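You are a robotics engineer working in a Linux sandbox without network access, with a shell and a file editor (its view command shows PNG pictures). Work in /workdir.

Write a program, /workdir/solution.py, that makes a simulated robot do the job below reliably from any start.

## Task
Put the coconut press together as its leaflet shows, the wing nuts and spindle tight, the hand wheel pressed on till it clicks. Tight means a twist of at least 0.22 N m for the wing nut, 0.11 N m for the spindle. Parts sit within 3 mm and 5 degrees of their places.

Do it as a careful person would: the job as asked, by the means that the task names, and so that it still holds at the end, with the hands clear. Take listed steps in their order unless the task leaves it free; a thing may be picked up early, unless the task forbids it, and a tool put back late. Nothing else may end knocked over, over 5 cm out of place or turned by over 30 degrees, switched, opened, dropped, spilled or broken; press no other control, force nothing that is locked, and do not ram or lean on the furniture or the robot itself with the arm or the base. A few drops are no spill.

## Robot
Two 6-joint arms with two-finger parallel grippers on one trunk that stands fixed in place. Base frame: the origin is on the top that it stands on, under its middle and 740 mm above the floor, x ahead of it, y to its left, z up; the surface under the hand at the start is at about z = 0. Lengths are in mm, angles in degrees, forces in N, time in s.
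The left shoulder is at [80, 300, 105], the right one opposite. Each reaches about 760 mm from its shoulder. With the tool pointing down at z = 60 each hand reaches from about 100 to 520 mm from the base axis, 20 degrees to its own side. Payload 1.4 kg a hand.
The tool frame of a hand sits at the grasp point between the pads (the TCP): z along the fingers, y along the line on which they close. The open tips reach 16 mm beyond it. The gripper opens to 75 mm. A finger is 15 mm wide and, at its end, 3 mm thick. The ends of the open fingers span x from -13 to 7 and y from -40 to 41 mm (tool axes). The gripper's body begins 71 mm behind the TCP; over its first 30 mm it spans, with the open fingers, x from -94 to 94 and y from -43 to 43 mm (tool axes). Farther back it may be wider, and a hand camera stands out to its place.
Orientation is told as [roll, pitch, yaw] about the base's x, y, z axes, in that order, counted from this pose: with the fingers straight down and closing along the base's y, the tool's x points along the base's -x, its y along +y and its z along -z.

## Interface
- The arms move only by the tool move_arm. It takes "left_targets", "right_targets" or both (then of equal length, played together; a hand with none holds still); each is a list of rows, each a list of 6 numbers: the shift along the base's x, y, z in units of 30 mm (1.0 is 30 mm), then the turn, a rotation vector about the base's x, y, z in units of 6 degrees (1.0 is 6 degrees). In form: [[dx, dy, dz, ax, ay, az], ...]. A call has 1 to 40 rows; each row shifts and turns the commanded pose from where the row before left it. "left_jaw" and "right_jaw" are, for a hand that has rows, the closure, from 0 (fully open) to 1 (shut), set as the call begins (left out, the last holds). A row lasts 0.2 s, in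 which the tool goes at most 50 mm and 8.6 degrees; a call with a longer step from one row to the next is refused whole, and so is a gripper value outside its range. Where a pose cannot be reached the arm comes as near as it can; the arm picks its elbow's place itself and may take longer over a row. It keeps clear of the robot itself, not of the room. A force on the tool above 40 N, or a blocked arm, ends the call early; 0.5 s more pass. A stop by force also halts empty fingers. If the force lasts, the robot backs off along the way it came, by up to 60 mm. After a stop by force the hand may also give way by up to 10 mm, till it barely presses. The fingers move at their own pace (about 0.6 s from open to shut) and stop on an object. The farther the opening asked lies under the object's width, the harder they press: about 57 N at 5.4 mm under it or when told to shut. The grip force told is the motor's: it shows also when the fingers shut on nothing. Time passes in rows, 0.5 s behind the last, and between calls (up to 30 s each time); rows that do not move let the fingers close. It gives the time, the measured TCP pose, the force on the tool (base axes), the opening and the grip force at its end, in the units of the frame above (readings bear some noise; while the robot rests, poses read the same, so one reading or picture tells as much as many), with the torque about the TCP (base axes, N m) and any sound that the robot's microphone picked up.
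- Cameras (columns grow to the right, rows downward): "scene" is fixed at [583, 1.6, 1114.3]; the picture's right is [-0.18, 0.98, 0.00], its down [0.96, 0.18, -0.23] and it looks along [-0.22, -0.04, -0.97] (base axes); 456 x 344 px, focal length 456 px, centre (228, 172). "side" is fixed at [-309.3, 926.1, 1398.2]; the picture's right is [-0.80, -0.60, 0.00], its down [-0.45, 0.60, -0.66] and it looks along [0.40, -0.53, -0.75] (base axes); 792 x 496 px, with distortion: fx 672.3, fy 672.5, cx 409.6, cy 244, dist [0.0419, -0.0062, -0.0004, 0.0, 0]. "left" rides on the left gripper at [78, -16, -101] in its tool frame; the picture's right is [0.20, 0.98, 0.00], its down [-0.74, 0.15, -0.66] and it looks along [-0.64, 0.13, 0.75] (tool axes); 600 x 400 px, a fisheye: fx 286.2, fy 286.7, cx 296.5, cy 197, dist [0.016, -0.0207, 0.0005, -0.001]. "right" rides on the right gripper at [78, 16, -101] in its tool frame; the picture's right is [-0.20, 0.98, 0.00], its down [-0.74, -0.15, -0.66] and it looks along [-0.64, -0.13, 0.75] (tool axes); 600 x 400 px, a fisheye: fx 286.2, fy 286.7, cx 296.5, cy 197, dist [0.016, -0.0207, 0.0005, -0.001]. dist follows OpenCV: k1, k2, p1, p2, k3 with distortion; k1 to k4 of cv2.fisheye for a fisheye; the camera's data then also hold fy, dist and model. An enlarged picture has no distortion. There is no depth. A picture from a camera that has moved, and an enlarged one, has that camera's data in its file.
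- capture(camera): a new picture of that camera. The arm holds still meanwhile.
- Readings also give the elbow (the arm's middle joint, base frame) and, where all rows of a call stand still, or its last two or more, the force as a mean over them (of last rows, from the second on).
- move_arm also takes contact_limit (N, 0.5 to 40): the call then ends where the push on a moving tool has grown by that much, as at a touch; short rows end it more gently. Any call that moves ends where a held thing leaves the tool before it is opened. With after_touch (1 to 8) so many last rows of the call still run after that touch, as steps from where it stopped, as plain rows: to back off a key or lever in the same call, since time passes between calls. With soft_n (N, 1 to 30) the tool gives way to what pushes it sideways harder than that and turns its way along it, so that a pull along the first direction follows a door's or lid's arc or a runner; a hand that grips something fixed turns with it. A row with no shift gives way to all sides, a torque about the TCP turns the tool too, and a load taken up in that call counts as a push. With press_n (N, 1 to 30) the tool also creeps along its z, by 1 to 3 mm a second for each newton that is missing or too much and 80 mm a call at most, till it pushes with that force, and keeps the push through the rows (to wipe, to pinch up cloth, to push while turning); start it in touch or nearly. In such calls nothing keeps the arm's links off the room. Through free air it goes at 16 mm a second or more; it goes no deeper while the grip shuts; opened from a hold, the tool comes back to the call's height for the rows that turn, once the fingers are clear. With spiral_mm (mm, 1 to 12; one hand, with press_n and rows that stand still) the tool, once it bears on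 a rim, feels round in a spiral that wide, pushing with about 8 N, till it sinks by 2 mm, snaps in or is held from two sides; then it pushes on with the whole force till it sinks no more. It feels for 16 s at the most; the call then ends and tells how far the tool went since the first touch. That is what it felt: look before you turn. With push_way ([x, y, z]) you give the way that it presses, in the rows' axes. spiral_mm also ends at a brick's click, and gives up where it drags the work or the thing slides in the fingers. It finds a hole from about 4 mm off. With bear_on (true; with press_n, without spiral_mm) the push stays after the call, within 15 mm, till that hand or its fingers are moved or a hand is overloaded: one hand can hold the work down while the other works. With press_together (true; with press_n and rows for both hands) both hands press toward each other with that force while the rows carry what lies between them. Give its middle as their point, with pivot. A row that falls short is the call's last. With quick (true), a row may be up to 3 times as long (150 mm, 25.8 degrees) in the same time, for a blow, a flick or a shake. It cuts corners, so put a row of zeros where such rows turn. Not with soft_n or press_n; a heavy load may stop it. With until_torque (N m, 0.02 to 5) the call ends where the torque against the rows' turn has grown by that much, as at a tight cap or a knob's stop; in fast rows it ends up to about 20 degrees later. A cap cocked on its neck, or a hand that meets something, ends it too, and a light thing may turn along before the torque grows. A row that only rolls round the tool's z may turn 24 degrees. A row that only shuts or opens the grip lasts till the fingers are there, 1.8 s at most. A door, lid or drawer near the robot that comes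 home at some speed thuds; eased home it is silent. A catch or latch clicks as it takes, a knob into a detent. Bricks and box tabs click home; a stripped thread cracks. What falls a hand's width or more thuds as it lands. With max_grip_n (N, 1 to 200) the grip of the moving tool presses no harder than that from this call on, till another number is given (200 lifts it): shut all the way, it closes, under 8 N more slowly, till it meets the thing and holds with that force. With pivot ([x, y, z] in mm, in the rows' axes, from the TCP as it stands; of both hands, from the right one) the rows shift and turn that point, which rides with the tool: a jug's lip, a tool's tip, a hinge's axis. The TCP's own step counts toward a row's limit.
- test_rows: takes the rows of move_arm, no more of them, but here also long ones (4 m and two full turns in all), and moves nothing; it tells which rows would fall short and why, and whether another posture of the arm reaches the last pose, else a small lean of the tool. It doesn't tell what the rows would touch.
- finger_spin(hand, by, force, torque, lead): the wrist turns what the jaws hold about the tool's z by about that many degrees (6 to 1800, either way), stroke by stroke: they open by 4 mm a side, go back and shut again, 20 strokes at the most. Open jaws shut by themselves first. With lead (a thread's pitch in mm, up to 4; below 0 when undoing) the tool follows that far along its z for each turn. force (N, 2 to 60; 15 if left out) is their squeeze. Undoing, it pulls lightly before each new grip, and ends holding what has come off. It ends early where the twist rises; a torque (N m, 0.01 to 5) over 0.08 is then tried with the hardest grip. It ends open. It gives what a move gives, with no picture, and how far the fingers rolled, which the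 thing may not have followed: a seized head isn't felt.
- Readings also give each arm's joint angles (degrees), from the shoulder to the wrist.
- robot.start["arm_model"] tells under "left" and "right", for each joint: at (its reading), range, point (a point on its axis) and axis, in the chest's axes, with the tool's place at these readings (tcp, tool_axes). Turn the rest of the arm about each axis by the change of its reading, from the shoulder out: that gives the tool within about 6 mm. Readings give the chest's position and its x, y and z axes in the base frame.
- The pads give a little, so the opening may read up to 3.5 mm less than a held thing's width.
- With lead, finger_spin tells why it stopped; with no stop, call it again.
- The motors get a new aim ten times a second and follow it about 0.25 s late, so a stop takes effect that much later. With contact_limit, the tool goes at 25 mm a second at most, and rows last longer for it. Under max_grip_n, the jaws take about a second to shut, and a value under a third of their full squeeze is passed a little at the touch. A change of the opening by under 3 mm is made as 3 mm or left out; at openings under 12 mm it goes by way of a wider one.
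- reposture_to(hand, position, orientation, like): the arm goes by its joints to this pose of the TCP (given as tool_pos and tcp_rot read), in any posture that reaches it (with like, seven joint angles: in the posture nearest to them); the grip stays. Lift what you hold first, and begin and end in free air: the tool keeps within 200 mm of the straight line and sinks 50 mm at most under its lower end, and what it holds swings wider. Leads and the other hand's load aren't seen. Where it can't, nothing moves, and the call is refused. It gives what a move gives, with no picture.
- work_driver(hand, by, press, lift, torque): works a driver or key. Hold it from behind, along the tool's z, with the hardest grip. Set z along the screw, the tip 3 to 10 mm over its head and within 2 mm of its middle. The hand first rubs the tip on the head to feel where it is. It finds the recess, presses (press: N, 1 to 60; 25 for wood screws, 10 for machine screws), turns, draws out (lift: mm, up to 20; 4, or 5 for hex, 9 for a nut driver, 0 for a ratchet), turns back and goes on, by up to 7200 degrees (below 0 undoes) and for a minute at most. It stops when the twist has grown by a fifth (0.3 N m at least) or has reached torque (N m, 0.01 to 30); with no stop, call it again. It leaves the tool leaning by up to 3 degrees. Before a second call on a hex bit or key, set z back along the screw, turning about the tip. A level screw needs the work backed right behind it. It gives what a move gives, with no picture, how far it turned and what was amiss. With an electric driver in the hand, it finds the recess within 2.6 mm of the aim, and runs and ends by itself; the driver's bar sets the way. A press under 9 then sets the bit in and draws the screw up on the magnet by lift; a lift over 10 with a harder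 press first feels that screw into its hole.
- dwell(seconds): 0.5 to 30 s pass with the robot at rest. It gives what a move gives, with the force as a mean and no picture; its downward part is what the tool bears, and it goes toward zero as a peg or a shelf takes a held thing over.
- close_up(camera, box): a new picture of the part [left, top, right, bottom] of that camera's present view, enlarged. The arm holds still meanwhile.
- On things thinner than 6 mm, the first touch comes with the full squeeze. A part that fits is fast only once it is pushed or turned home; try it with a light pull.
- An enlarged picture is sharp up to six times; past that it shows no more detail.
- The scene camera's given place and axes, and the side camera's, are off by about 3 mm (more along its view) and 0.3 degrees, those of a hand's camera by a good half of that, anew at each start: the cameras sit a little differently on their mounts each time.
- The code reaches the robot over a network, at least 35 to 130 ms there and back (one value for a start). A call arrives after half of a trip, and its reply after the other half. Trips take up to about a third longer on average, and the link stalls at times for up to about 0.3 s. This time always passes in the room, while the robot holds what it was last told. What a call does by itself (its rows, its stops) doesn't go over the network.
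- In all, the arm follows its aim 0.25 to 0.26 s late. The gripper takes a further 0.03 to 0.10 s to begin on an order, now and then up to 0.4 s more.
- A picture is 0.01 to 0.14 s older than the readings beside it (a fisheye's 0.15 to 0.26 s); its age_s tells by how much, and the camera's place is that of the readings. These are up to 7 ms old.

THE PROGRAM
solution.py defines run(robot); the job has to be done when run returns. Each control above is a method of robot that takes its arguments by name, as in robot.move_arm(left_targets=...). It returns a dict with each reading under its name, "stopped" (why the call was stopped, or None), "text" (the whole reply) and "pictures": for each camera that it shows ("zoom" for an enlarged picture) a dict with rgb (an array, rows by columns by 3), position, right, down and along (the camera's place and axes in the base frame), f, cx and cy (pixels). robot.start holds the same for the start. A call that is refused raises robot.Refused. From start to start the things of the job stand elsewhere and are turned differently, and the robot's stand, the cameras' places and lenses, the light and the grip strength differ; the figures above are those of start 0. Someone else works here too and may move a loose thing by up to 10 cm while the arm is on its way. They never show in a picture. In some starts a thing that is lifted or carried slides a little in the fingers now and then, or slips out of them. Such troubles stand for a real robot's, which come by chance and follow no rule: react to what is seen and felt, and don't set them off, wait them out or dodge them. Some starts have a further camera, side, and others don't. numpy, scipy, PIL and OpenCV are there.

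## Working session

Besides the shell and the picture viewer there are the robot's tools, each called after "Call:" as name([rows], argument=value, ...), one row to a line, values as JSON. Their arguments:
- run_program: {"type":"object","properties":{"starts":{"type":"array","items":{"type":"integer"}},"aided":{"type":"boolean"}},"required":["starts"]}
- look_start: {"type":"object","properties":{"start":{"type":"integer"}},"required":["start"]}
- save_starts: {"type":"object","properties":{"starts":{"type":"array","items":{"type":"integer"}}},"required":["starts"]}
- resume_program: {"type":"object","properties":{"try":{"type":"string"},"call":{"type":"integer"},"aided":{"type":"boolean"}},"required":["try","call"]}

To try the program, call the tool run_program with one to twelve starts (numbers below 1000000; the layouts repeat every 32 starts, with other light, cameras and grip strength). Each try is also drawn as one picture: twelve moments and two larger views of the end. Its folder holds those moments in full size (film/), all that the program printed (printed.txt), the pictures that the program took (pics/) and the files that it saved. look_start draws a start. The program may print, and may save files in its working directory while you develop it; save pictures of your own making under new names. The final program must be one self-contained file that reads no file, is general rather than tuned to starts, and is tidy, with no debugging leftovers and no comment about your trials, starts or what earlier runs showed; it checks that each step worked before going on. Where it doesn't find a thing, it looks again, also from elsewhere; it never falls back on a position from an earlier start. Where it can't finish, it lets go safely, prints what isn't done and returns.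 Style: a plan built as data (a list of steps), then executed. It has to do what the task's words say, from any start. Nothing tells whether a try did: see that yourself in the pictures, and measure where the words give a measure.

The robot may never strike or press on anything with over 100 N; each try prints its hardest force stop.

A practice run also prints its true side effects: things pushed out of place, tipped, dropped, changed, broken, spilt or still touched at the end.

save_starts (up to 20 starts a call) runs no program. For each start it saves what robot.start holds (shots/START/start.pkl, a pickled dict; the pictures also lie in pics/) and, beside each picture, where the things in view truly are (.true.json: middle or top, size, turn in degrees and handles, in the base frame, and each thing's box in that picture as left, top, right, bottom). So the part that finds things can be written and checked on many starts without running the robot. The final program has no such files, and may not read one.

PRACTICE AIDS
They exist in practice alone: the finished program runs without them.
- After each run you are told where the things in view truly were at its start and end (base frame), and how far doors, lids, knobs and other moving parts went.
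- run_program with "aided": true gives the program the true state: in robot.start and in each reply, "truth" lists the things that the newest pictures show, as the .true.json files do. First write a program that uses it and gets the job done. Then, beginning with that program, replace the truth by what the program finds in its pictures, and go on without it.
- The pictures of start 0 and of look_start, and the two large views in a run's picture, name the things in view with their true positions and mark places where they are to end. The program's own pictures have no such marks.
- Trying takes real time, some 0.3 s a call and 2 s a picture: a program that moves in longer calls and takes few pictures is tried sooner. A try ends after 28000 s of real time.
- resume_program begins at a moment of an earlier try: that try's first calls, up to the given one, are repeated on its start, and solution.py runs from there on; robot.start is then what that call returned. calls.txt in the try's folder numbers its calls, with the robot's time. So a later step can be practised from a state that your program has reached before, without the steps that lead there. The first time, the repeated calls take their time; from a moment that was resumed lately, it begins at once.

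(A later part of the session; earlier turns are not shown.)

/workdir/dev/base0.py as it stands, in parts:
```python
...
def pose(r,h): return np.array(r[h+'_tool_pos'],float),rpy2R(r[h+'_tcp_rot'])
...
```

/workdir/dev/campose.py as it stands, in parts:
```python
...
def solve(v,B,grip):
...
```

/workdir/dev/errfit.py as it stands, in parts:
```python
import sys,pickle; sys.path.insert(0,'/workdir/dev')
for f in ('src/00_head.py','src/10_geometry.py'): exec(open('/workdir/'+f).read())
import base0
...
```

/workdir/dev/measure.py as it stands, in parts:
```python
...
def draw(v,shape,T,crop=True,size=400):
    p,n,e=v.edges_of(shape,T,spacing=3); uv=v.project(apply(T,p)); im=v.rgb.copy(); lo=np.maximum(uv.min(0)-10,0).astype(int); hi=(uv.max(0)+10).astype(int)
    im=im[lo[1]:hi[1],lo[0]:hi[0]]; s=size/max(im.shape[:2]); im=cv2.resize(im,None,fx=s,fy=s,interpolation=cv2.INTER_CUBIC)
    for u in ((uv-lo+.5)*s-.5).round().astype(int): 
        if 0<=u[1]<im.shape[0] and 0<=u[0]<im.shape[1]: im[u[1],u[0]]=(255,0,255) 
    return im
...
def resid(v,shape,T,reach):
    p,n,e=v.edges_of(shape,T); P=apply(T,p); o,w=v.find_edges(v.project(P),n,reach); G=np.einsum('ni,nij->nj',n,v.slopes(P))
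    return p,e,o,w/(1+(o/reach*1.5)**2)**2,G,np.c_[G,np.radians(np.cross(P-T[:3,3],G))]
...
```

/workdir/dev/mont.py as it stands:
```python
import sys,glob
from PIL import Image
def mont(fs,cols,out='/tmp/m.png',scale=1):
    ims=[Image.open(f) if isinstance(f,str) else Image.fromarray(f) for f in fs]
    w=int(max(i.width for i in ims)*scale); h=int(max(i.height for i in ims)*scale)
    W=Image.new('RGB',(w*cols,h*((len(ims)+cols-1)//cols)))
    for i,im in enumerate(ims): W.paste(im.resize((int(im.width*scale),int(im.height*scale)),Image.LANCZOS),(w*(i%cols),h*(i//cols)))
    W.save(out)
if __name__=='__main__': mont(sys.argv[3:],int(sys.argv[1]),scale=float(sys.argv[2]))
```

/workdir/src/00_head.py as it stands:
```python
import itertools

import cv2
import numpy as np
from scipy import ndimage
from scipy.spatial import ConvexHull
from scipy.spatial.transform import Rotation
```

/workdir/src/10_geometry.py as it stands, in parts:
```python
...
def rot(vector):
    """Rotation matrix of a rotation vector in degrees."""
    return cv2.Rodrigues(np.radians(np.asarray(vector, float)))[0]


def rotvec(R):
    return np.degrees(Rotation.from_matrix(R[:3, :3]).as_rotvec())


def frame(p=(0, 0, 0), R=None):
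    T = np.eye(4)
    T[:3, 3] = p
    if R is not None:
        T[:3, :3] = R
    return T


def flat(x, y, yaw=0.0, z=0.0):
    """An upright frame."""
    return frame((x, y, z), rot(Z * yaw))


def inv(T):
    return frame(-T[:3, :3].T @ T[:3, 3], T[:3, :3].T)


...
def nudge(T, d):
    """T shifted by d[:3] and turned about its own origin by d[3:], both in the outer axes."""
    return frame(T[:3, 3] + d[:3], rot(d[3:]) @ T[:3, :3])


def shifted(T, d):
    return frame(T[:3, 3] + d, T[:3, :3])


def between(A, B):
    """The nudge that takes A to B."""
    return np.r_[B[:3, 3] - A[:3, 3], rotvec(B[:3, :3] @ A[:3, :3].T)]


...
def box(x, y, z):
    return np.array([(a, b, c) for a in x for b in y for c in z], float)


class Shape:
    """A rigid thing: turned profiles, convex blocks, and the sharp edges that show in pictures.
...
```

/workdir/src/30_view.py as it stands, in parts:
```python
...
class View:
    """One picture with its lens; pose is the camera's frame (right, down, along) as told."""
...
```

```bash
cd /workdir && rm -f /tmp/m.png; cat > dev/fingers.py <<'EOF'
import sys; sys.path.insert(0,'/workdir/dev')
from measure import *
import base0
def fing(y0=40.3,y1=42.6,y2=48.3,y3=55,x0=6,x1=6.3,x2=6.6,x3=7,b0=-9.5,b1=-21,b2=-37,b3=-55,zt=16):
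    L=[]
    for s in(-1,1):
        L+=[[(x0,s*y0,zt-1),(x1,s*y1,-2),(x2,s*y2,-24),(x3,s*y3,-44)],[(b0,s*37.5,zt-1),(b1,s*37.5,-2),(b2,s*37.5,-22),(b3,s*37.5,-40)]]
    return Shape([],[box((-500,-499),(0,1),(0,1))],L)
D=[]
for s in range(32):
    d=pickle.load(open(f'shots/{s}/start.pkl','rb'))
    for h in('left','right'):
        v=View(d['pictures'][h],h); sg=-1 if h=='left' else 1
        Mn=frame((78,16*sg,-101),np.array([[-.2029*sg,.9792,0],[-.7386,-.153*sg,-.6565],[-.6428,-.1332*sg,.7544]]).T); D.append([v,inv(Mn),inv(Mn)])
names=list(inspect.signature(fing).parameters); x0=np.array([p.default for p in inspect.signature(fing).parameters.values()],float); x=x0.copy(); m=len(x)
from scipy.spatial import cKDTree
for it,reach in enumerate((5,4,3,2,2,1.5,1.5)):
    sh=fing(*x); shs=[fing(*(x+.05*e)) for e in np.eye(m)]; H=np.zeros((m+6*len(D),)*2); b=np.zeros(len(H)); H[:m,:m]=np.eye(m)*.3; b[:m]=.3*(x0-x); Q=[]
    for j,(v,T,T0) in enumerate(D):
        p,e,o,w,G,J=resid(v,sh,T,reach); Dd=np.zeros((len(p),m)); Q.append(w.mean())
        for i in range(m):
            k=cKDTree(shs[i].points).query(p)[1]; d=shs[i].points[k]-p; W=shs[i].ways[k]; d-=(d*W).sum(1,keepdims=True)*W; Dd[:,i]=((d@T[:3,:3].T)*G).sum(1)/.05
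        idx=np.r_[:m,m+6*j:m+6*j+6]; A=np.c_[Dd,J]; H[np.ix_(idx,idx)]+=A.T@(A*w[:,None]); b[idx]+=A.T@(w*o)
        Pr=np.diag(1/np.array([1.3,1.3,1.3,.2,.2,.2])**2); H[np.ix_(idx[m:],idx[m:])]+=Pr; b[idx[m:]]+=Pr@between(T,T0)
    d=np.linalg.solve(H,b); x+=d[:m]
    for j in range(len(D)): D[j][1]=nudge(D[j][1],d[m+6*j:m+6*j+6])
print(dict(zip(names,x.round(1).tolist())),np.round(np.percentile(Q,[0,10,50,90]),2)); E=np.array([between(T0,T) for v,T,T0 in D]); print(E[::2].mean(0),E[1::2].mean(0),E.std(0))
mont([draw(D[j][0],fing(*x),D[j][1],size=700) for j in(2,9)],2)
L=pickle.load(open('runs/009_start0/log.pkl','rb'))
for h in('left','right'):
    Ms=[inv(frame(*base0.pose(r,h)))@View(r['pictures'][h],h).pose for n,k,r in L if n=='capture' and k['camera']==h and h+'_tool_pos' in r]
    print(len(Ms),[sorted(r.keys()) for n,k,r in L if n=='capture'][0])
    Ms=[]
    for n,k,r in L:
        if n=='move_arm': last=r
        if n=='capture' and k['camera']==h: Ms.append(inv(frame(*base0.pose(last,h)))@View(r['pictures'][h],h).pose)
    print(np.mean([m[:3,3] for m in Ms],0),np.std([between(Ms[0],m) for m in Ms],0))
EOF
python3 dev/fingers.py
```

```text
{'y0': 39.0, 'y1': 42.5, 'y2': 46.1, 'y3': 54.8, 'x0': 8.2, 'x1': 6.4, 'x2': 9.3, 'x3': 9.2, 'b0': -6.8, 'b1': -18.6, 'b2': -31.6, 'b3': -44.1, 'zt': 13.1} [0.32 0.71 0.78 0.81]
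[-0.05 -0.37 -0.18 -0.06  0.09  0.3 ] [-0.01 -0.13  0.05 -0.06 -0.07 -0.3 ] [0.98 1.01 1.89 0.04 0.09 0.31]
0 ['pictures', 'stopped', 'taken', 'text']
[  78.25  -16.27 -100.44] [0.33 0.34 0.22 0.05 0.05 0.04]
0 ['pictures', 'stopped', 'taken', 'text']
[  78.1    16.57 -102.05] [0.39 0.35 0.25 0.05 0.04 0.04]
```

View /tmp/m.png

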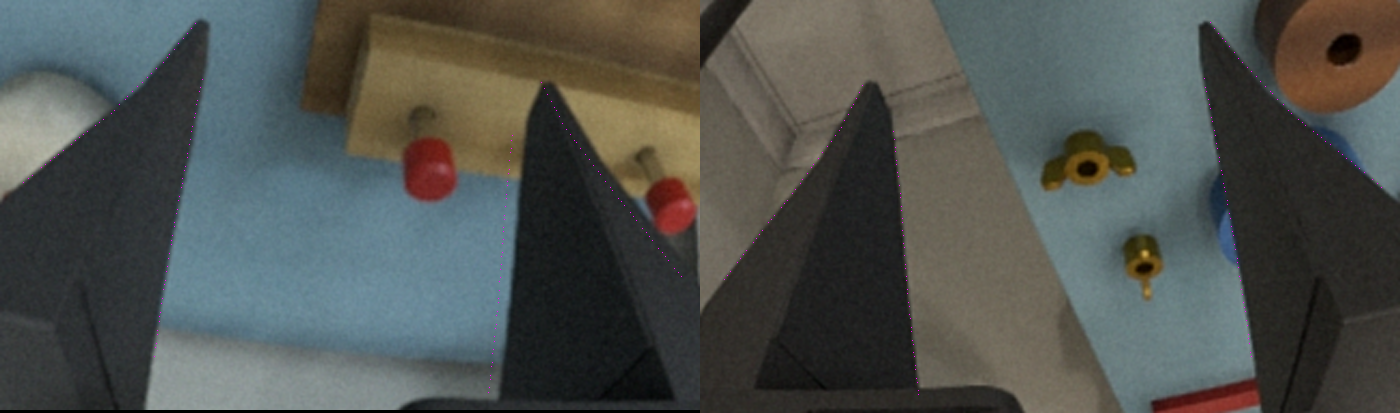

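```bash
cd /workdir
python3 - <<'EOF'
import re
s=open('src/10_geometry.py').read()
s=s.replace('''def rotvec(R):
    return np.degrees(Rotation.from_matrix(R[:3, :3]).as_rotvec())
''','''def rotvec(R):
    v = np.array([R[2, 1] - R[1, 2], R[0, 2] - R[2, 0], R[1, 0] - R[0, 1]]) / 2
    sine = np.linalg.norm(v)
    return v / (sine + 1e-15) * np.degrees(np.arctan2(sine, (np.trace(R[:3, :3]) - 1) / 2))


def spin(axis, angle):
    """Rotation matrices about axis 0, 1 or 2, for an array of angles."""
    angle = np.radians(angle)
    i, j = (axis + 1) % 3, (axis + 2) % 3
    R = np.zeros(np.shape(angle) + (3, 3))
    R[..., axis, axis] = 1
    R[..., i, i] = R[..., j, j] = np.cos(angle)
    R[..., j, i] = np.sin(angle)
    R[..., i, j] = -R[..., j, i]
    return R
''')
s=s.replace('''def frame(p=(0, 0, 0), R=None):
    T = np.eye(4)
    T[:3, 3] = p
    if R is not None:
        T[:3, :3] = R
    return T
''','''def frame(p=(0, 0, 0), R=np.eye(3)):
    T = np.zeros(np.broadcast_shapes(np.shape(p)[:-1], R.shape[:-2]) + (4, 4))
    T[..., :3, :3], T[..., :3, 3], T[..., 3, 3] = R, p, 1
    return T
''')
s=s.replace('''    return frame(T[:3, 3] + d, T[:3, :3])''','''    return frame(T[..., :3, 3] + d, T[..., :3, :3])''')
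s=s.replace('''    return frame(-T[:3, :3].T @ T[:3, 3], T[:3, :3].T)''','''    return np.linalg.inv(T)''')
open('src/10_geometry.py','w').write(s)
s=open('src/00_head.py').read().replace('from scipy.spatial.transform import Rotation\n','')
open('src/00_head.py','w').write(s)
EOF
cat > src/40_belief.py <<'EOF'
# ---------------------------------------------------------------- what is known, and how well

class Belief:
    """A Kalman filter over named blocks of small corrections."""

    def __init__(self):
        self.x, self.P, self.at = np.zeros(0), np.zeros((0, 0)), {}

    def __getitem__(self, key):
        return self.x[self.at[key]]

    def restart(self, key, sigma, J=None):
        """Set a block to zero, uncertain by sigma (or by a covariance) on top of what J takes from the others."""
        sigma = np.asarray(sigma, float)
        if key not in self.at:
            self.at[key] = slice(len(self.x), len(self.x) + len(sigma))
            self.x, self.P = np.pad(self.x, (0, len(sigma))), np.pad(self.P, (0, len(sigma)))
        at = self.at[key]
        J = np.zeros((len(sigma), len(self.x))) if J is None else np.pad(J, ((0, 0), (0, len(self.x) - J.shape[1])))
        cross = J @ self.P
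        own = cross @ J.T + (np.diag(sigma ** 2) if sigma.ndim == 1 else sigma)
        self.x[at], self.P[at], self.P[:, at] = 0, cross, cross.T
        self.P[at, at] = own

    def loosen(self, key, sigma, keep=1.0):
        at = self.at[key]
        self.x[at] *= keep
        self.P[at] *= keep
        self.P[:, at] *= keep
        self.P[at, at] += np.diag(np.square(sigma))

    def slope(self, pose, keys):
        """The value of the function pose, and how it changes with the blocks named."""
        T, J = pose(), np.zeros((6, len(self.x)))
        for key in set(keys):
            for i in range(len(self.x))[self.at[key]]:
                self.x[i] += 1e-3
                J[:, i] = between(T, pose()) / 1e-3
                self.x[i] -= 1e-3
        return T, J

    def learn(self, pose, keys, found, H, pull, floor):
        """Take in a fit: pose() was found at found, with information H and the remaining pull."""
        soften = np.linalg.inv(np.eye(6) + H @ floor)
        H, pull, before = soften @ H, soften @ pull, self.x.copy()
        for _ in range(3):
            T, J = self.slope(pose, keys)
            gain = self.P @ J.T @ np.linalg.inv(np.eye(6) + H @ J @ self.P @ J.T)
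            self.x = before + gain @ (H @ (between(T, found) + J @ (self.x - before)) + pull)
        self.P = self.P - gain @ H @ J @ self.P
        self.P = (self.P + self.P.T) / 2
EOF
cat > src/50_arm.py <<'EOF'
# ---------------------------------------------------------------- the arms

LINKS, BEND, TCP = np.array([264.0, 252.25, 73.98]), 13.755, np.array([44.0, 0.0, 166.33])
LOW, HIGH = np.array([-145, -88, 25, -88, -88, -118.0]), np.array([145, 118, 175, 88, 88, 118.0])
FRICTION = np.array([0.36, 1.55, 0.82, 1.3, 1.1, 1.0])
OPENING = 75.0
REST = np.array([0, -45, 135, -25, 0, 0.0])


def chain(q, base, links=LINKS):
    """Tool frames, wrist frames and the places of shoulder, elbow and wrist hinge, for joint angles q.

    The joints are: turn of the arm, shoulder, elbow, wrist pitch, wrist side, roll.
    """
    swing = spin(2, q[..., 0])
    pitch = [q[..., 1], q[..., 1] + q[..., 2] - BEND, q[..., 1] + q[..., 2] + q[..., 3]]
    points = [base + 20 * swing[..., 0]]
    for angle, length in zip(pitch, links):
        R = swing @ spin(1, angle)
        points.append(points[-1] + length * R[..., 2])
    tool = R @ spin(0, q[..., 4]) @ spin(2, q[..., 5])
    return frame(points[3] + tool @ TCP, tool), frame(points[3], R), points[:3]


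def joints_for(T, base):
    """Joint angles for tool frames; NaN where they are out of reach."""
    W = T[..., :3, 3] - T[..., :3, :3] @ TCP - base
    swing = np.degrees(np.arctan2(W[..., 1], W[..., 0]))
    M = spin(2, -swing) @ T[..., :3, :3]
    pitch = (np.arctan2(M[..., 0, 2], M[..., 2, 2]) + np.pi / 2) % (2 * np.pi) - np.pi / 2
    r = np.hypot(W[..., 0], W[..., 1]) - 20 - LINKS[2] * np.sin(pitch)
    z = W[..., 2] - LINKS[2] * np.cos(pitch)
    with np.errstate(invalid="ignore"):
        bend = np.arccos((r * r + z * z - LINKS[0] ** 2 - LINKS[1] ** 2) / (2 * LINKS[0] * LINKS[1]))
    lean = np.arctan2(r, z) - np.arctan2(LINKS[1] * np.sin(bend), LINKS[0] + LINKS[1] * np.cos(bend))
    lean, bend, pitch = np.degrees([lean, bend, pitch])
    return np.stack([swing, lean, bend + BEND, pitch - lean - bend - BEND,
                     np.degrees(np.arcsin(-M[..., 1, 2].clip(-1, 1))),
                     np.degrees(np.arctan2(M[..., 1, 0], M[..., 1, 1]))], -1)


class Arm:
    """One arm: where its tool truly is, and moves that allow for the friction in its soft joints."""
    ERRORS = np.r_[1, 1.5, 1.5, 2.5, 2.5, 2.5,                 # zero points of the joints
                   0.02, 0.08, 0.08, 0.4, 0.4, 0.2,            # sag per N m
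                   0.06, 0.03, 0.03, 0.05, 0.06, 0.06,         # backlash
                   4, 3, 2, 0.3, 0.5, 0.01,                    # place of the base
                   1.2, 1.2, 0.8]                              # link lengths
    BACKLASH = np.array([0.13, 0.02, 0.01, 0.05, 0.14, 0.1])
    WANDER = np.array([0.6, 0.6, 0.6, 0.13, 0.13, 0.13])

    def __init__(self, robot, name, belief):
        self.robot, self.name, self.belief = robot, name, belief
        axes = robot.start["arm_model"][name]["point"]
        self.base = np.array(robot.start["chest position"]) + [axes[0][0], axes[0][1], axes[1][2]]
        self.keys = [name + " joints", name + " wander"]
        belief.restart(self.keys[0], self.ERRORS)
        belief.restart(self.keys[1], self.WANDER)
        self.load, self.slack, self.q = 0.0, np.zeros(6), None
        self.read(robot.start)
        self.aim = self.q.copy()
        self.lead = np.array([-FRICTION, FRICTION])
        self.mounts = []

    def read(self, reply):
        roll, pitch, yaw = reply[self.name + "_tcp_rot"]
        R = spin(2, yaw) @ spin(1, pitch) @ spin(0, roll) @ np.diag([-1.0, 1, -1])
        self.told = frame(reply[self.name + "_tool_pos"], R)
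        self.gap, self.grip = reply[self.name + "_finger_gap"], reply[self.name + "_grip_force"]
        self.reply = reply
        self.passed(joints_for(self.told, self.base))

    def passed(self, q):
        if self.q is not None:
            self.slack = (self.slack + (q - self.q) / 0.2).clip(-1, 1)
            way = np.abs(q - self.q) @ [6, 6, 5, 4, 3, 1.5]
            keep = np.exp(-way / 200)
            self.belief.loosen(self.keys[1], self.WANDER * np.sqrt(1 - keep ** 2), keep)
        self.q = q

    def levers(self, q):
        """Tool frame, and its motion per radian of each joint (6 x 6; mm and radians)."""
        T, wrist, (shoulder, elbow, hinge) = chain(q, self.base)
        axes = np.array([Z, wrist[:3, 1], wrist[:3, 1], wrist[:3, 1], wrist[:3, 0], T[:3, 2]])
        pivots = np.array([self.base, shoulder, elbow, hinge, wrist[:3, 3], wrist[:3, 3]])
        return T, np.vstack([np.cross(axes, T[:3, 3] - pivots).T, axes.T])

    def weight_torques(self, q):
        T, J = self.levers(q)
        down = np.array([0, 0, -0.00981])
        torques = J.T @ np.r_[down * (1 + self.load), np.cross(T[:3, :3] @ [-35, 0, -110], down)]
        upper, fore = np.sin(np.radians([q[1], q[1] + q[2] - BEND]))
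        return torques + [0, 1.67 * fore + 4.5 * upper, 1.67 * fore, 0, 0, 0]

    def tool(self, q=None, slack=None):
        """Where the tool truly is when the motors read q."""
        q, slack = self.q if q is None else q, self.slack if slack is None else slack
        e = self.belief[self.keys[0]]
        bent = q + e[:6] + e[6:12] * self.weight_torques(q) - (self.BACKLASH + e[12:18]) * slack
        T = chain(bent, np.zeros(3), LINKS + e[24:])[0]
        return nudge(frame(self.base + e[18:21], rot(e[21:24])) @ T, self.belief[self.keys[1]])

    def readings_for(self, T, slack=None):
        """The motor readings at which the tool truly is at T."""
        q = joints_for(T, self.base)
        for _ in range(4):
            if np.isnan(q).any():
                break
            q = joints_for(nudge(chain(q, self.base)[0], between(self.tool(q, slack), T)), self.base)
        return q

    def send(self, aims, **options):
        """Play the motors' aims, one for each row."""
        rows = []
        for aim in aims:
            aim = aim.clip(LOW + 0.3, HIGH - 0.3)
            for count in itertools.count(1):
                poses = chain(np.linspace(self.aim, aim, count + 1), self.base)[0]
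                steps = np.array([between(a, b) for a, b in zip(poses, poses[1:])])
                if (np.linalg.norm(steps.reshape(-1, 2, 3), axis=2) < [48, 8.4]).all():
                    break
            rows += (steps / [30, 30, 30, 6, 6, 6]).tolist()
            self.aim = aim
        options = {key.replace("jaw", self.name + "_jaw"): value for key, value in options.items()}
        for start in range(0, len(rows), 40):
            reply = self.robot.move_arm(**{self.name + "_targets": rows[start:start + 40]}, **options)
            self.read(reply)
            if reply["stopped"]:
                self.aim = self.q.copy()
                return False
        return True

    def aims_along(self, path, pace):
        """Aims that lead the joints through path, at pace (mm a row) and easing off at the end."""
        path = np.vstack([self.q, path])
        length = np.abs(np.diff(path, axis=0) * [7, 7, 6, 5, 5, 5]).max(1)
        run = np.r_[0, np.cumsum(length)]
        left, marks = 0.0, []
        while left < run[-1] - 0.2:
            marks.append(run[-1] - left)
            left += min(pace, 1.5 + 0.9 * left, 4 + 0.7 * (run[-1] - left))
        marks = np.array(marks[::-1] or [run[-1]])
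        points = np.array([np.interp(marks, run, path[:, j]) for j in range(6)]).T
        aims, last, offset = [], self.q, (self.aim - self.q).clip(*self.lead)
        for point in points:
            change = point - last
            moving = np.abs(change) > 0.03
            offset = np.where(moving, np.where(change > 0, self.lead[1], self.lead[0]), offset)
            last = np.where(moving, point, last)
            aims.append(point + offset)
        return aims, points

    def follow(self, path, pace=36, wait=0, still=2, free=True, **options):
        """Move through the readings in path; in free air, learn from it how far the aims must lead."""
        aims, points = self.aims_along(np.atleast_2d(path), pace)
        before = self.q
        turned_at = np.array([self._last_turn(np.r_[before[j], points[:, j]]) for j in range(6)])
        self.passed(turned_at)
        done = self.send([self.aim] * wait + aims + aims[-1:] * still, **options)
        if done and free:
            change, lead = self.q - turned_at, self.aim - self.q
            for j in np.flatnonzero(np.abs(change) > 0.25):
                side = int(change[j] > 0)
                step = lead[j] - self.lead[side, j]
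                self.lead[side, j] += 0.7 * step
                self.lead[1 - side, j] += 0.2 * step
        return done

    @staticmethod
    def _last_turn(values):
        """The value at which a joint's course last turned round."""
        change = np.diff(values)
        moves = np.flatnonzero(np.abs(change) > 0.03)
        against = moves[np.sign(change[moves]) != np.sign(change[moves[-1:]])]
        return values[against[-1] + 1] if len(against) else values[0]
EOF
cat > dev/harness.py <<'EOF'

# ---- development harness
import pickle, time
class Log:
    def __init__(s, robot):
        s.r = robot; s.start = robot.start; s.Refused = robot.Refused; s.log = [('start', {}, robot.start)]; s.spent = {}
    def __getattr__(s, n):
        def f(**k):
            t = time.time(); r = getattr(s.r, n)(**k); s.log.append((n, k, r)); a = s.spent.setdefault(n, [0, 0]); a[0] += 1; a[1] += time.time() - t; return r
        return f
    def save(s, name='log.pkl'):
        pickle.dump(s.log, open(name, 'wb')); print({k: (v[0], round(v[1])) for k, v in s.spent.items()})
EOF
cat > dev/t_servo.py <<'EOF'
def mosaic(robot, cam):
    pic = robot.start['pictures'][cam]; h, w = pic['rgb'].shape[:2]; out = []
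    for j in range(3):
        for i in range(3):
            b = [int(max(0, w*i/3-3)), int(max(0, h*j/3-2)), int(min(w, w*(i+1)/3+3)), int(min(h, h*(j+1)/3+2))]
            robot.close_up(camera=cam, box=b)
def run(robot):
    rb = Log(robot); B = Belief(); A = {h: Arm(rb, h, B) for h in ('left', 'right')}; rng = np.random.default_rng(0); rec = []
    try:
        for h, a in A.items():
            up = a.q + [0, -25, 0, -15, 0, 0]
            a.follow([up, REST + [45 if h == 'left' else 0, 0, 0, 0, 0, 0]])
        mosaic(rb, 'scene')
        if SERVO:
          for h, a in A.items():
            for k in range(8):
                q = np.array([0, 15, 60, 62, 0, 0]) + rng.uniform(-1, 1, 6)*[10, 20, 8, 12, 20, 50]
                for j in range(4):
                    if j == 3: q = q + rng.normal(0, .3, 6)
                    a.follow(q); e = between(chain(q, a.base)[0], a.told); rec.append((h, k, j, a.q - q, e, a.lead.copy(), a.aim - a.q))
            a.follow(REST)
    finally:
        rb.save(); pickle.dump(rec, open('rec.pkl', 'wb'))
EOF
cat > dev/mk.sh <<'EOF'
#!/bin/bash
# mk.sh test.py [extra line]: build a development solution.py
cd /workdir; (for f in src/*.py; do cat $f; echo; echo; done; cat dev/harness.py; cat $1; echo "$2") > solution.py; python3 -c "import ast;ast.parse(open('/workdir/solution.py').read())"
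EOF
chmod +x dev/mk.sh; dev/mk.sh dev/t_servo.py "SERVO=True"
```

```text
(no output)
```

Call:
run_program(starts=[0])

```text
start 0: the program ran to its end; ended at 146 s after 77 calls; force stops 0; side effects: none; picture: runs/012_start0/film.png
truly, at the start (base frame, mm): press stand middle [360.0, -46.0, 91.0], turned -88.0 degrees; drip pan middle [319.0, 173.0, 10.0], turned -87.0 degrees; sieve disc middle [278.0, 321.0, 11.0], turned 144.0 degrees; pulp bag middle [545.0, 313.0, 33.0], turned -112.0 degrees; press cylinder middle [477.0, 151.0, 44.0], turned -4.0 degrees; piston middle [401.0, -257.0, 23.0], turned -3.0 degrees; crossbar middle [514.0, -261.0, 11.0], turned -85.0 degrees; enamel beaker middle [322.0, -446.0, 19.0], turned 90.0 degrees; wing nut middle [418.0, -414.0, 12.0], turned -105.0 degrees; wing nut middle [588.0, -306.0, 12.0], turned -75.0 degrees; spindle middle [185.0, -444.0, 12.0], turned -134.0 degrees; hand wheel middle [173.0, -358.0, 13.0], turned -73.0 degrees; spindle block middle [310.0, -360.0, 14.0], turned 90.0 degrees; cross divider middle [340.0, 466.0, 35.0], turned 0.0 degrees; locking peg middle [510.0, 475.0, 46.0], turned 90.0 degrees; end wall middle [340.0, 508.0, 35.0], turned 0.0 degrees
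truly, at the end (base frame, mm): press stand middle [360.0, -46.0, 91.0], turned -88.0 degrees; drip pan middle [319.0, 173.0, 10.0], turned -87.0 degrees; sieve disc middle [278.0, 321.0, 11.0], turned 144.0 degrees; pulp bag middle [545.0, 313.0, 33.0], turned -112.0 degrees; press cylinder middle [474.0, 209.0, 44.0], turned -4.0 degrees; piston middle [401.0, -257.0, 23.0], turned -3.0 degrees; crossbar middle [514.0, -261.0, 11.0], turned -85.0 degrees; enamel beaker middle [322.0, -446.0, 19.0], turned 90.0 degrees; wing nut middle [418.0, -414.0, 12.0], turned -105.0 degrees; wing nut middle [588.0, -306.0, 12.0], turned -75.0 degrees; spindle middle [185.0, -444.0, 12.0], turned -134.0 degrees; hand wheel middle [173.0, -358.0, 13.0], turned -73.0 degrees; spindle block middle [310.0, -360.0, 14.0], turned 90.0 degrees; cross divider middle [340.0, 466.0, 35.0], turned 0.0 degrees; locking peg middle [510.0, 475.0, 46.0], turned 90.0 degrees; end wall middle [340.0, 508.0, 35.0], turned 0.0 degrees
truly, parts that move: floor fan vanes turns from 0 (shut) to 180 (open) degrees: 0 at the start, 0 to 0 on the way, 0 at the end
{'move_arm': (68, 88), 'close_up': (9, 2)}
```

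```bash
cd /workdir; d=$(ls -d runs/* | tail -1); python3 - <<EOF
import pickle,numpy as np
np.set_printoptions(precision=2,suppress=True,linewidth=200)
rec=pickle.load(open('$d/rec.pkl','rb'))
for h,k,j,dq,e,lead,off in rec[:20]: print(k,j,dq,e[:3],off)
for j in range(4): print(j,np.sqrt(np.mean([r[3]**2 for r in rec if r[2]==j],0)),np.sqrt(np.mean([r[4]**2 for r in rec if r[2]==j],0)))
EOF
```

```text
0 0 [ 0.05  0.75  0.17  0.18  0.42 -0.71] [ 3.93 -1.03 -7.71] [-0.47  0.99 -0.97  1.09  1.04  0.69]
0 1 [ 0.05  0.47 -0.72 -0.06  0.31 -0.12] [ 1.93 -0.53  1.69] [-0.5  -1.52 -0.19 -1.38 -0.24  0.6 ]
0 2 [-0.08  0.08  0.3   0.41  0.17 -0.04] [ 0.03 -1.13 -4.21] [-0.37 -1.46  0.72  0.74 -0.09  0.6 ]
0 3 [-0.15  0.08  0.24 -0.8   0.34  0.  ] [ 2.32 -2.02  0.78] [ 0.31  1.02 -0.71 -0.72 -0.26  0.56]
1 0 [-0.12 -0.33  0.25 -0.21 -0.23 -0.6 ] [-1.05 -0.74  1.14] [ 0.39 -1.12  0.51  1.23  1.4  -0.53]
1 1 [-0.01  0.31 -0.15  0.01  0.09 -0.24] [ 1.45 -0.34 -0.96] [ 0.36  0.8  -0.54  1.16  1.23  0.92]
1 2 [-0.1  -0.27  0.31 -0.06 -0.19  0.26] [-0.95 -0.04 -0.26] [ 0.45 -1.01  0.31  1.22  0.29  0.59]
1 3 [ 0.01  0.38 -0.06  0.4   0.12  0.03] [ 0.89 -0.11 -3.37] [ 0.34  0.57 -0.59  0.76  0.18 -0.74]
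2 0 [-0.29  0.22 -0.98  0.36  1.11 -0.15] [ 1.13 -5.19  3.58] [-0.1   0.47  1.39  0.52 -0.87  0.82]
2 1 [-0.01  0.06  0.55 -0.2   0.62  0.21] [-0.17 -1.69 -2.92] [ 0.42 -1.28  0.55 -0.87 -1.16  0.56]
2 2 [ 0.    0.09  0.46 -0.14 -0.14 -0.04] [-0.27  0.41 -2.82] [ 0.41 -1.3  -0.98  0.81 -0.83 -0.69]
2 3 [-0.17  0.14  0.44 -0.25  0.07 -0.04] [ 0.39 -1.3  -2.85] [-0.02 -1.35 -0.96  0.92  0.91  0.67]
3 0 [ 0.37 -0.41 -0.71  0.52  0.43  0.24] [0.29 1.94 6.62] [-0.44  0.94  0.19 -1.45 -1.32 -0.94]
3 1 [-0.03 -0.39  0.03 -0.13 -0.06 -0.5 ] [ 0.39 -0.46  3.02] [-0.3   1.21  0.83 -1.17 -1.12 -0.36]
3 2 [ 0.12 -0.39  0.12 -0.2   0.12 -0.09] [0.29 0.54 2.62] [0.26 1.21 0.71 0.79 0.74 0.78]
3 3 [-0.13 -0.68  0.19 -0.19 -0.22  0.03] [-0.16 -0.4   4.39] [ 0.51  1.5  -0.21  0.78  1.09  0.73]
4 0 [ 0.15  0.92  0.83  0.3  -0.13  0.52] [ -2.16   2.26 -13.08] [-0.46 -2.05 -0.86 -1.51  0.99 -1.02]
4 1 [ 0.07  0.32  0.28 -0.19 -0.02  0.08] [ 0.44  0.66 -3.98] [-0.49 -2.09 -0.89 -1.23  0.97 -0.94]
4 2 [-0.06 -0.43  0.09 -0.04 -0.05 -0.27] [-0.66 -0.44  3.02] [-0.35 -1.57 -0.9   0.61  1.01 -0.65]
4 3 [ 0.08 -0.46 -0.07 -0.07  0.12  0.03] [-0.04  0.38  4.38] [-0.49  1.12  0.69  0.64 -1.23  0.63]
0 [0.18 0.56 0.53 0.26 0.53 0.31] [1.93 2.05 5.7  0.52 0.85 0.33]
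1 [0.1  0.24 0.37 0.16 0.23 0.19] [0.78 0.86 2.43 0.19 0.34 0.22]
2 [0.11 0.2  0.3  0.17 0.18 0.12] [0.51 0.88 1.89 0.16 0.3  0.17]
3 [0.15 0.27 0.35 0.34 0.16 0.13] [0.95 1.08 2.48 0.13 0.42 0.18]
```

```bash
cd /workdir; ls -la . src dev runs; wc -l src/* dev/*.py
```

```text
.:
total 68
drwxr-xr-x  8 agent agent  4096 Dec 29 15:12 .
drwxr-xr-x 22 root  root   4096 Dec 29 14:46 ..
drwxr-xr-x  2 agent agent  4096 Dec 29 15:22 dev
drwxr-xr-x  2 agent agent  4096 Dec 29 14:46 pics
drwxr-xr-x 14 agent agent  4096 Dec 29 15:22 runs
drwxr-xr-x 34 agent agent  4096 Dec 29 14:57 shots
-rw-r--r--  1 agent agent 30170 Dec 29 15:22 solution.py
drwxr-xr-x  2 agent agent  4096 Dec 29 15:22 src
drwxr-xr-x  3 agent agent  4096 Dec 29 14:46 start0

dev:
total 100
drwxr-xr-x 2 agent agent  4096 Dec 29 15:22 .
drwxr-xr-x 8 agent agent  4096 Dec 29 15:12 ..
-rw-r--r-- 1 agent agent  4593 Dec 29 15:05 base0.py
-rw-r--r-- 1 agent agent  2841 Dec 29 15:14 campose.py
-rw-r--r-- 1 agent agent 36595 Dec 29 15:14 cams0.pkl
-rw-r--r-- 1 agent agent  2317 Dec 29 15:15 errfit.py
-rw-r--r-- 1 agent agent  2553 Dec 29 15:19 fingers.py
-rw-r--r-- 1 agent agent  1660 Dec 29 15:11 grid.py
-rw-r--r-- 1 agent agent   572 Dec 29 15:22 harness.py
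-rw-r--r-- 1 agent agent  4662 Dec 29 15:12 measure.py
-rwxr-xr-x 1 agent agent   261 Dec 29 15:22 mk.sh
-rw-r--r-- 1 agent agent   543 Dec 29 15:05 mont.py
-rw-r--r-- 1 agent agent  3674 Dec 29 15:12 shapes0.py
-rw-r--r-- 1 agent agent  1158 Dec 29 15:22 t_servo.py
-rw-r--r-- 1 agent agent   271 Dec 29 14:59 truth.py

runs:
total 56
drwxr-xr-x 14 agent agent 4096 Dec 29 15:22 .
drwxr-xr-x  8 agent agent 4096 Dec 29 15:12 ..
drwxr-xr-x  4 agent agent 4096 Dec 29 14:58 003_start0
drwxr-xr-x  4 agent agent 4096 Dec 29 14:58 004_start9
drwxr-xr-x  4 agent agent 4096 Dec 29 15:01 005_start0
drwxr-xr-x  4 agent agent 4096 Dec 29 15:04 006_start3
drwxr-xr-x  4 agent agent 4096 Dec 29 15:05 007_start0
drwxr-xr-x  4 agent agent 4096 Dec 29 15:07 008_start18
drwxr-xr-x  4 agent agent 4096 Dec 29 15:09 009_start0
drwxr-xr-x  4 agent agent 4096 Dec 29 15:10 010_start11
drwxr-xr-x  4 agent agent 4096 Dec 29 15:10 010_start18
drwxr-xr-x  4 agent agent 4096 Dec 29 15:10 010_start22
drwxr-xr-x  4 agent agent 4096 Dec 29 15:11 011_start18
drwxr-xr-x  4 agent agent 4096 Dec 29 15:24 012_start0

src:
total 52
drwxr-xr-x 2 agent agent 4096 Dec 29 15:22 .
drwxr-xr-x 8 agent agent 4096 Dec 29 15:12 ..
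-rw-r--r-- 1 agent agent  112 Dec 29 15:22 00_head.py
-rw-r--r-- 1 agent agent 6871 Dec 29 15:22 10_geometry.py
-rw-r--r-- 1 agent agent 4284 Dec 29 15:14 20_parts.py
-rw-r--r-- 1 agent agent 5996 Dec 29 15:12 30_view.py
-rw-r--r-- 1 agent agent 2295 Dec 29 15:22 40_belief.py
-rw-r--r-- 1 agent agent 8859 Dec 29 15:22 50_arm.py
    7 src/00_head.py
  169 src/10_geometry.py
   85 src/20_parts.py
  104 src/30_view.py
   51 src/40_belief.py
  175 src/50_arm.py
   82 dev/base0.py
   40 dev/campose.py
   30 dev/errfit.py
   37 dev/fingers.py
   24 dev/grid.py
   12 dev/harness.py
   62 dev/measure.py
    9 dev/mont.py
   34 dev/shapes0.py
   23 dev/t_servo.py
    7 dev/truth.py
  951 total
```

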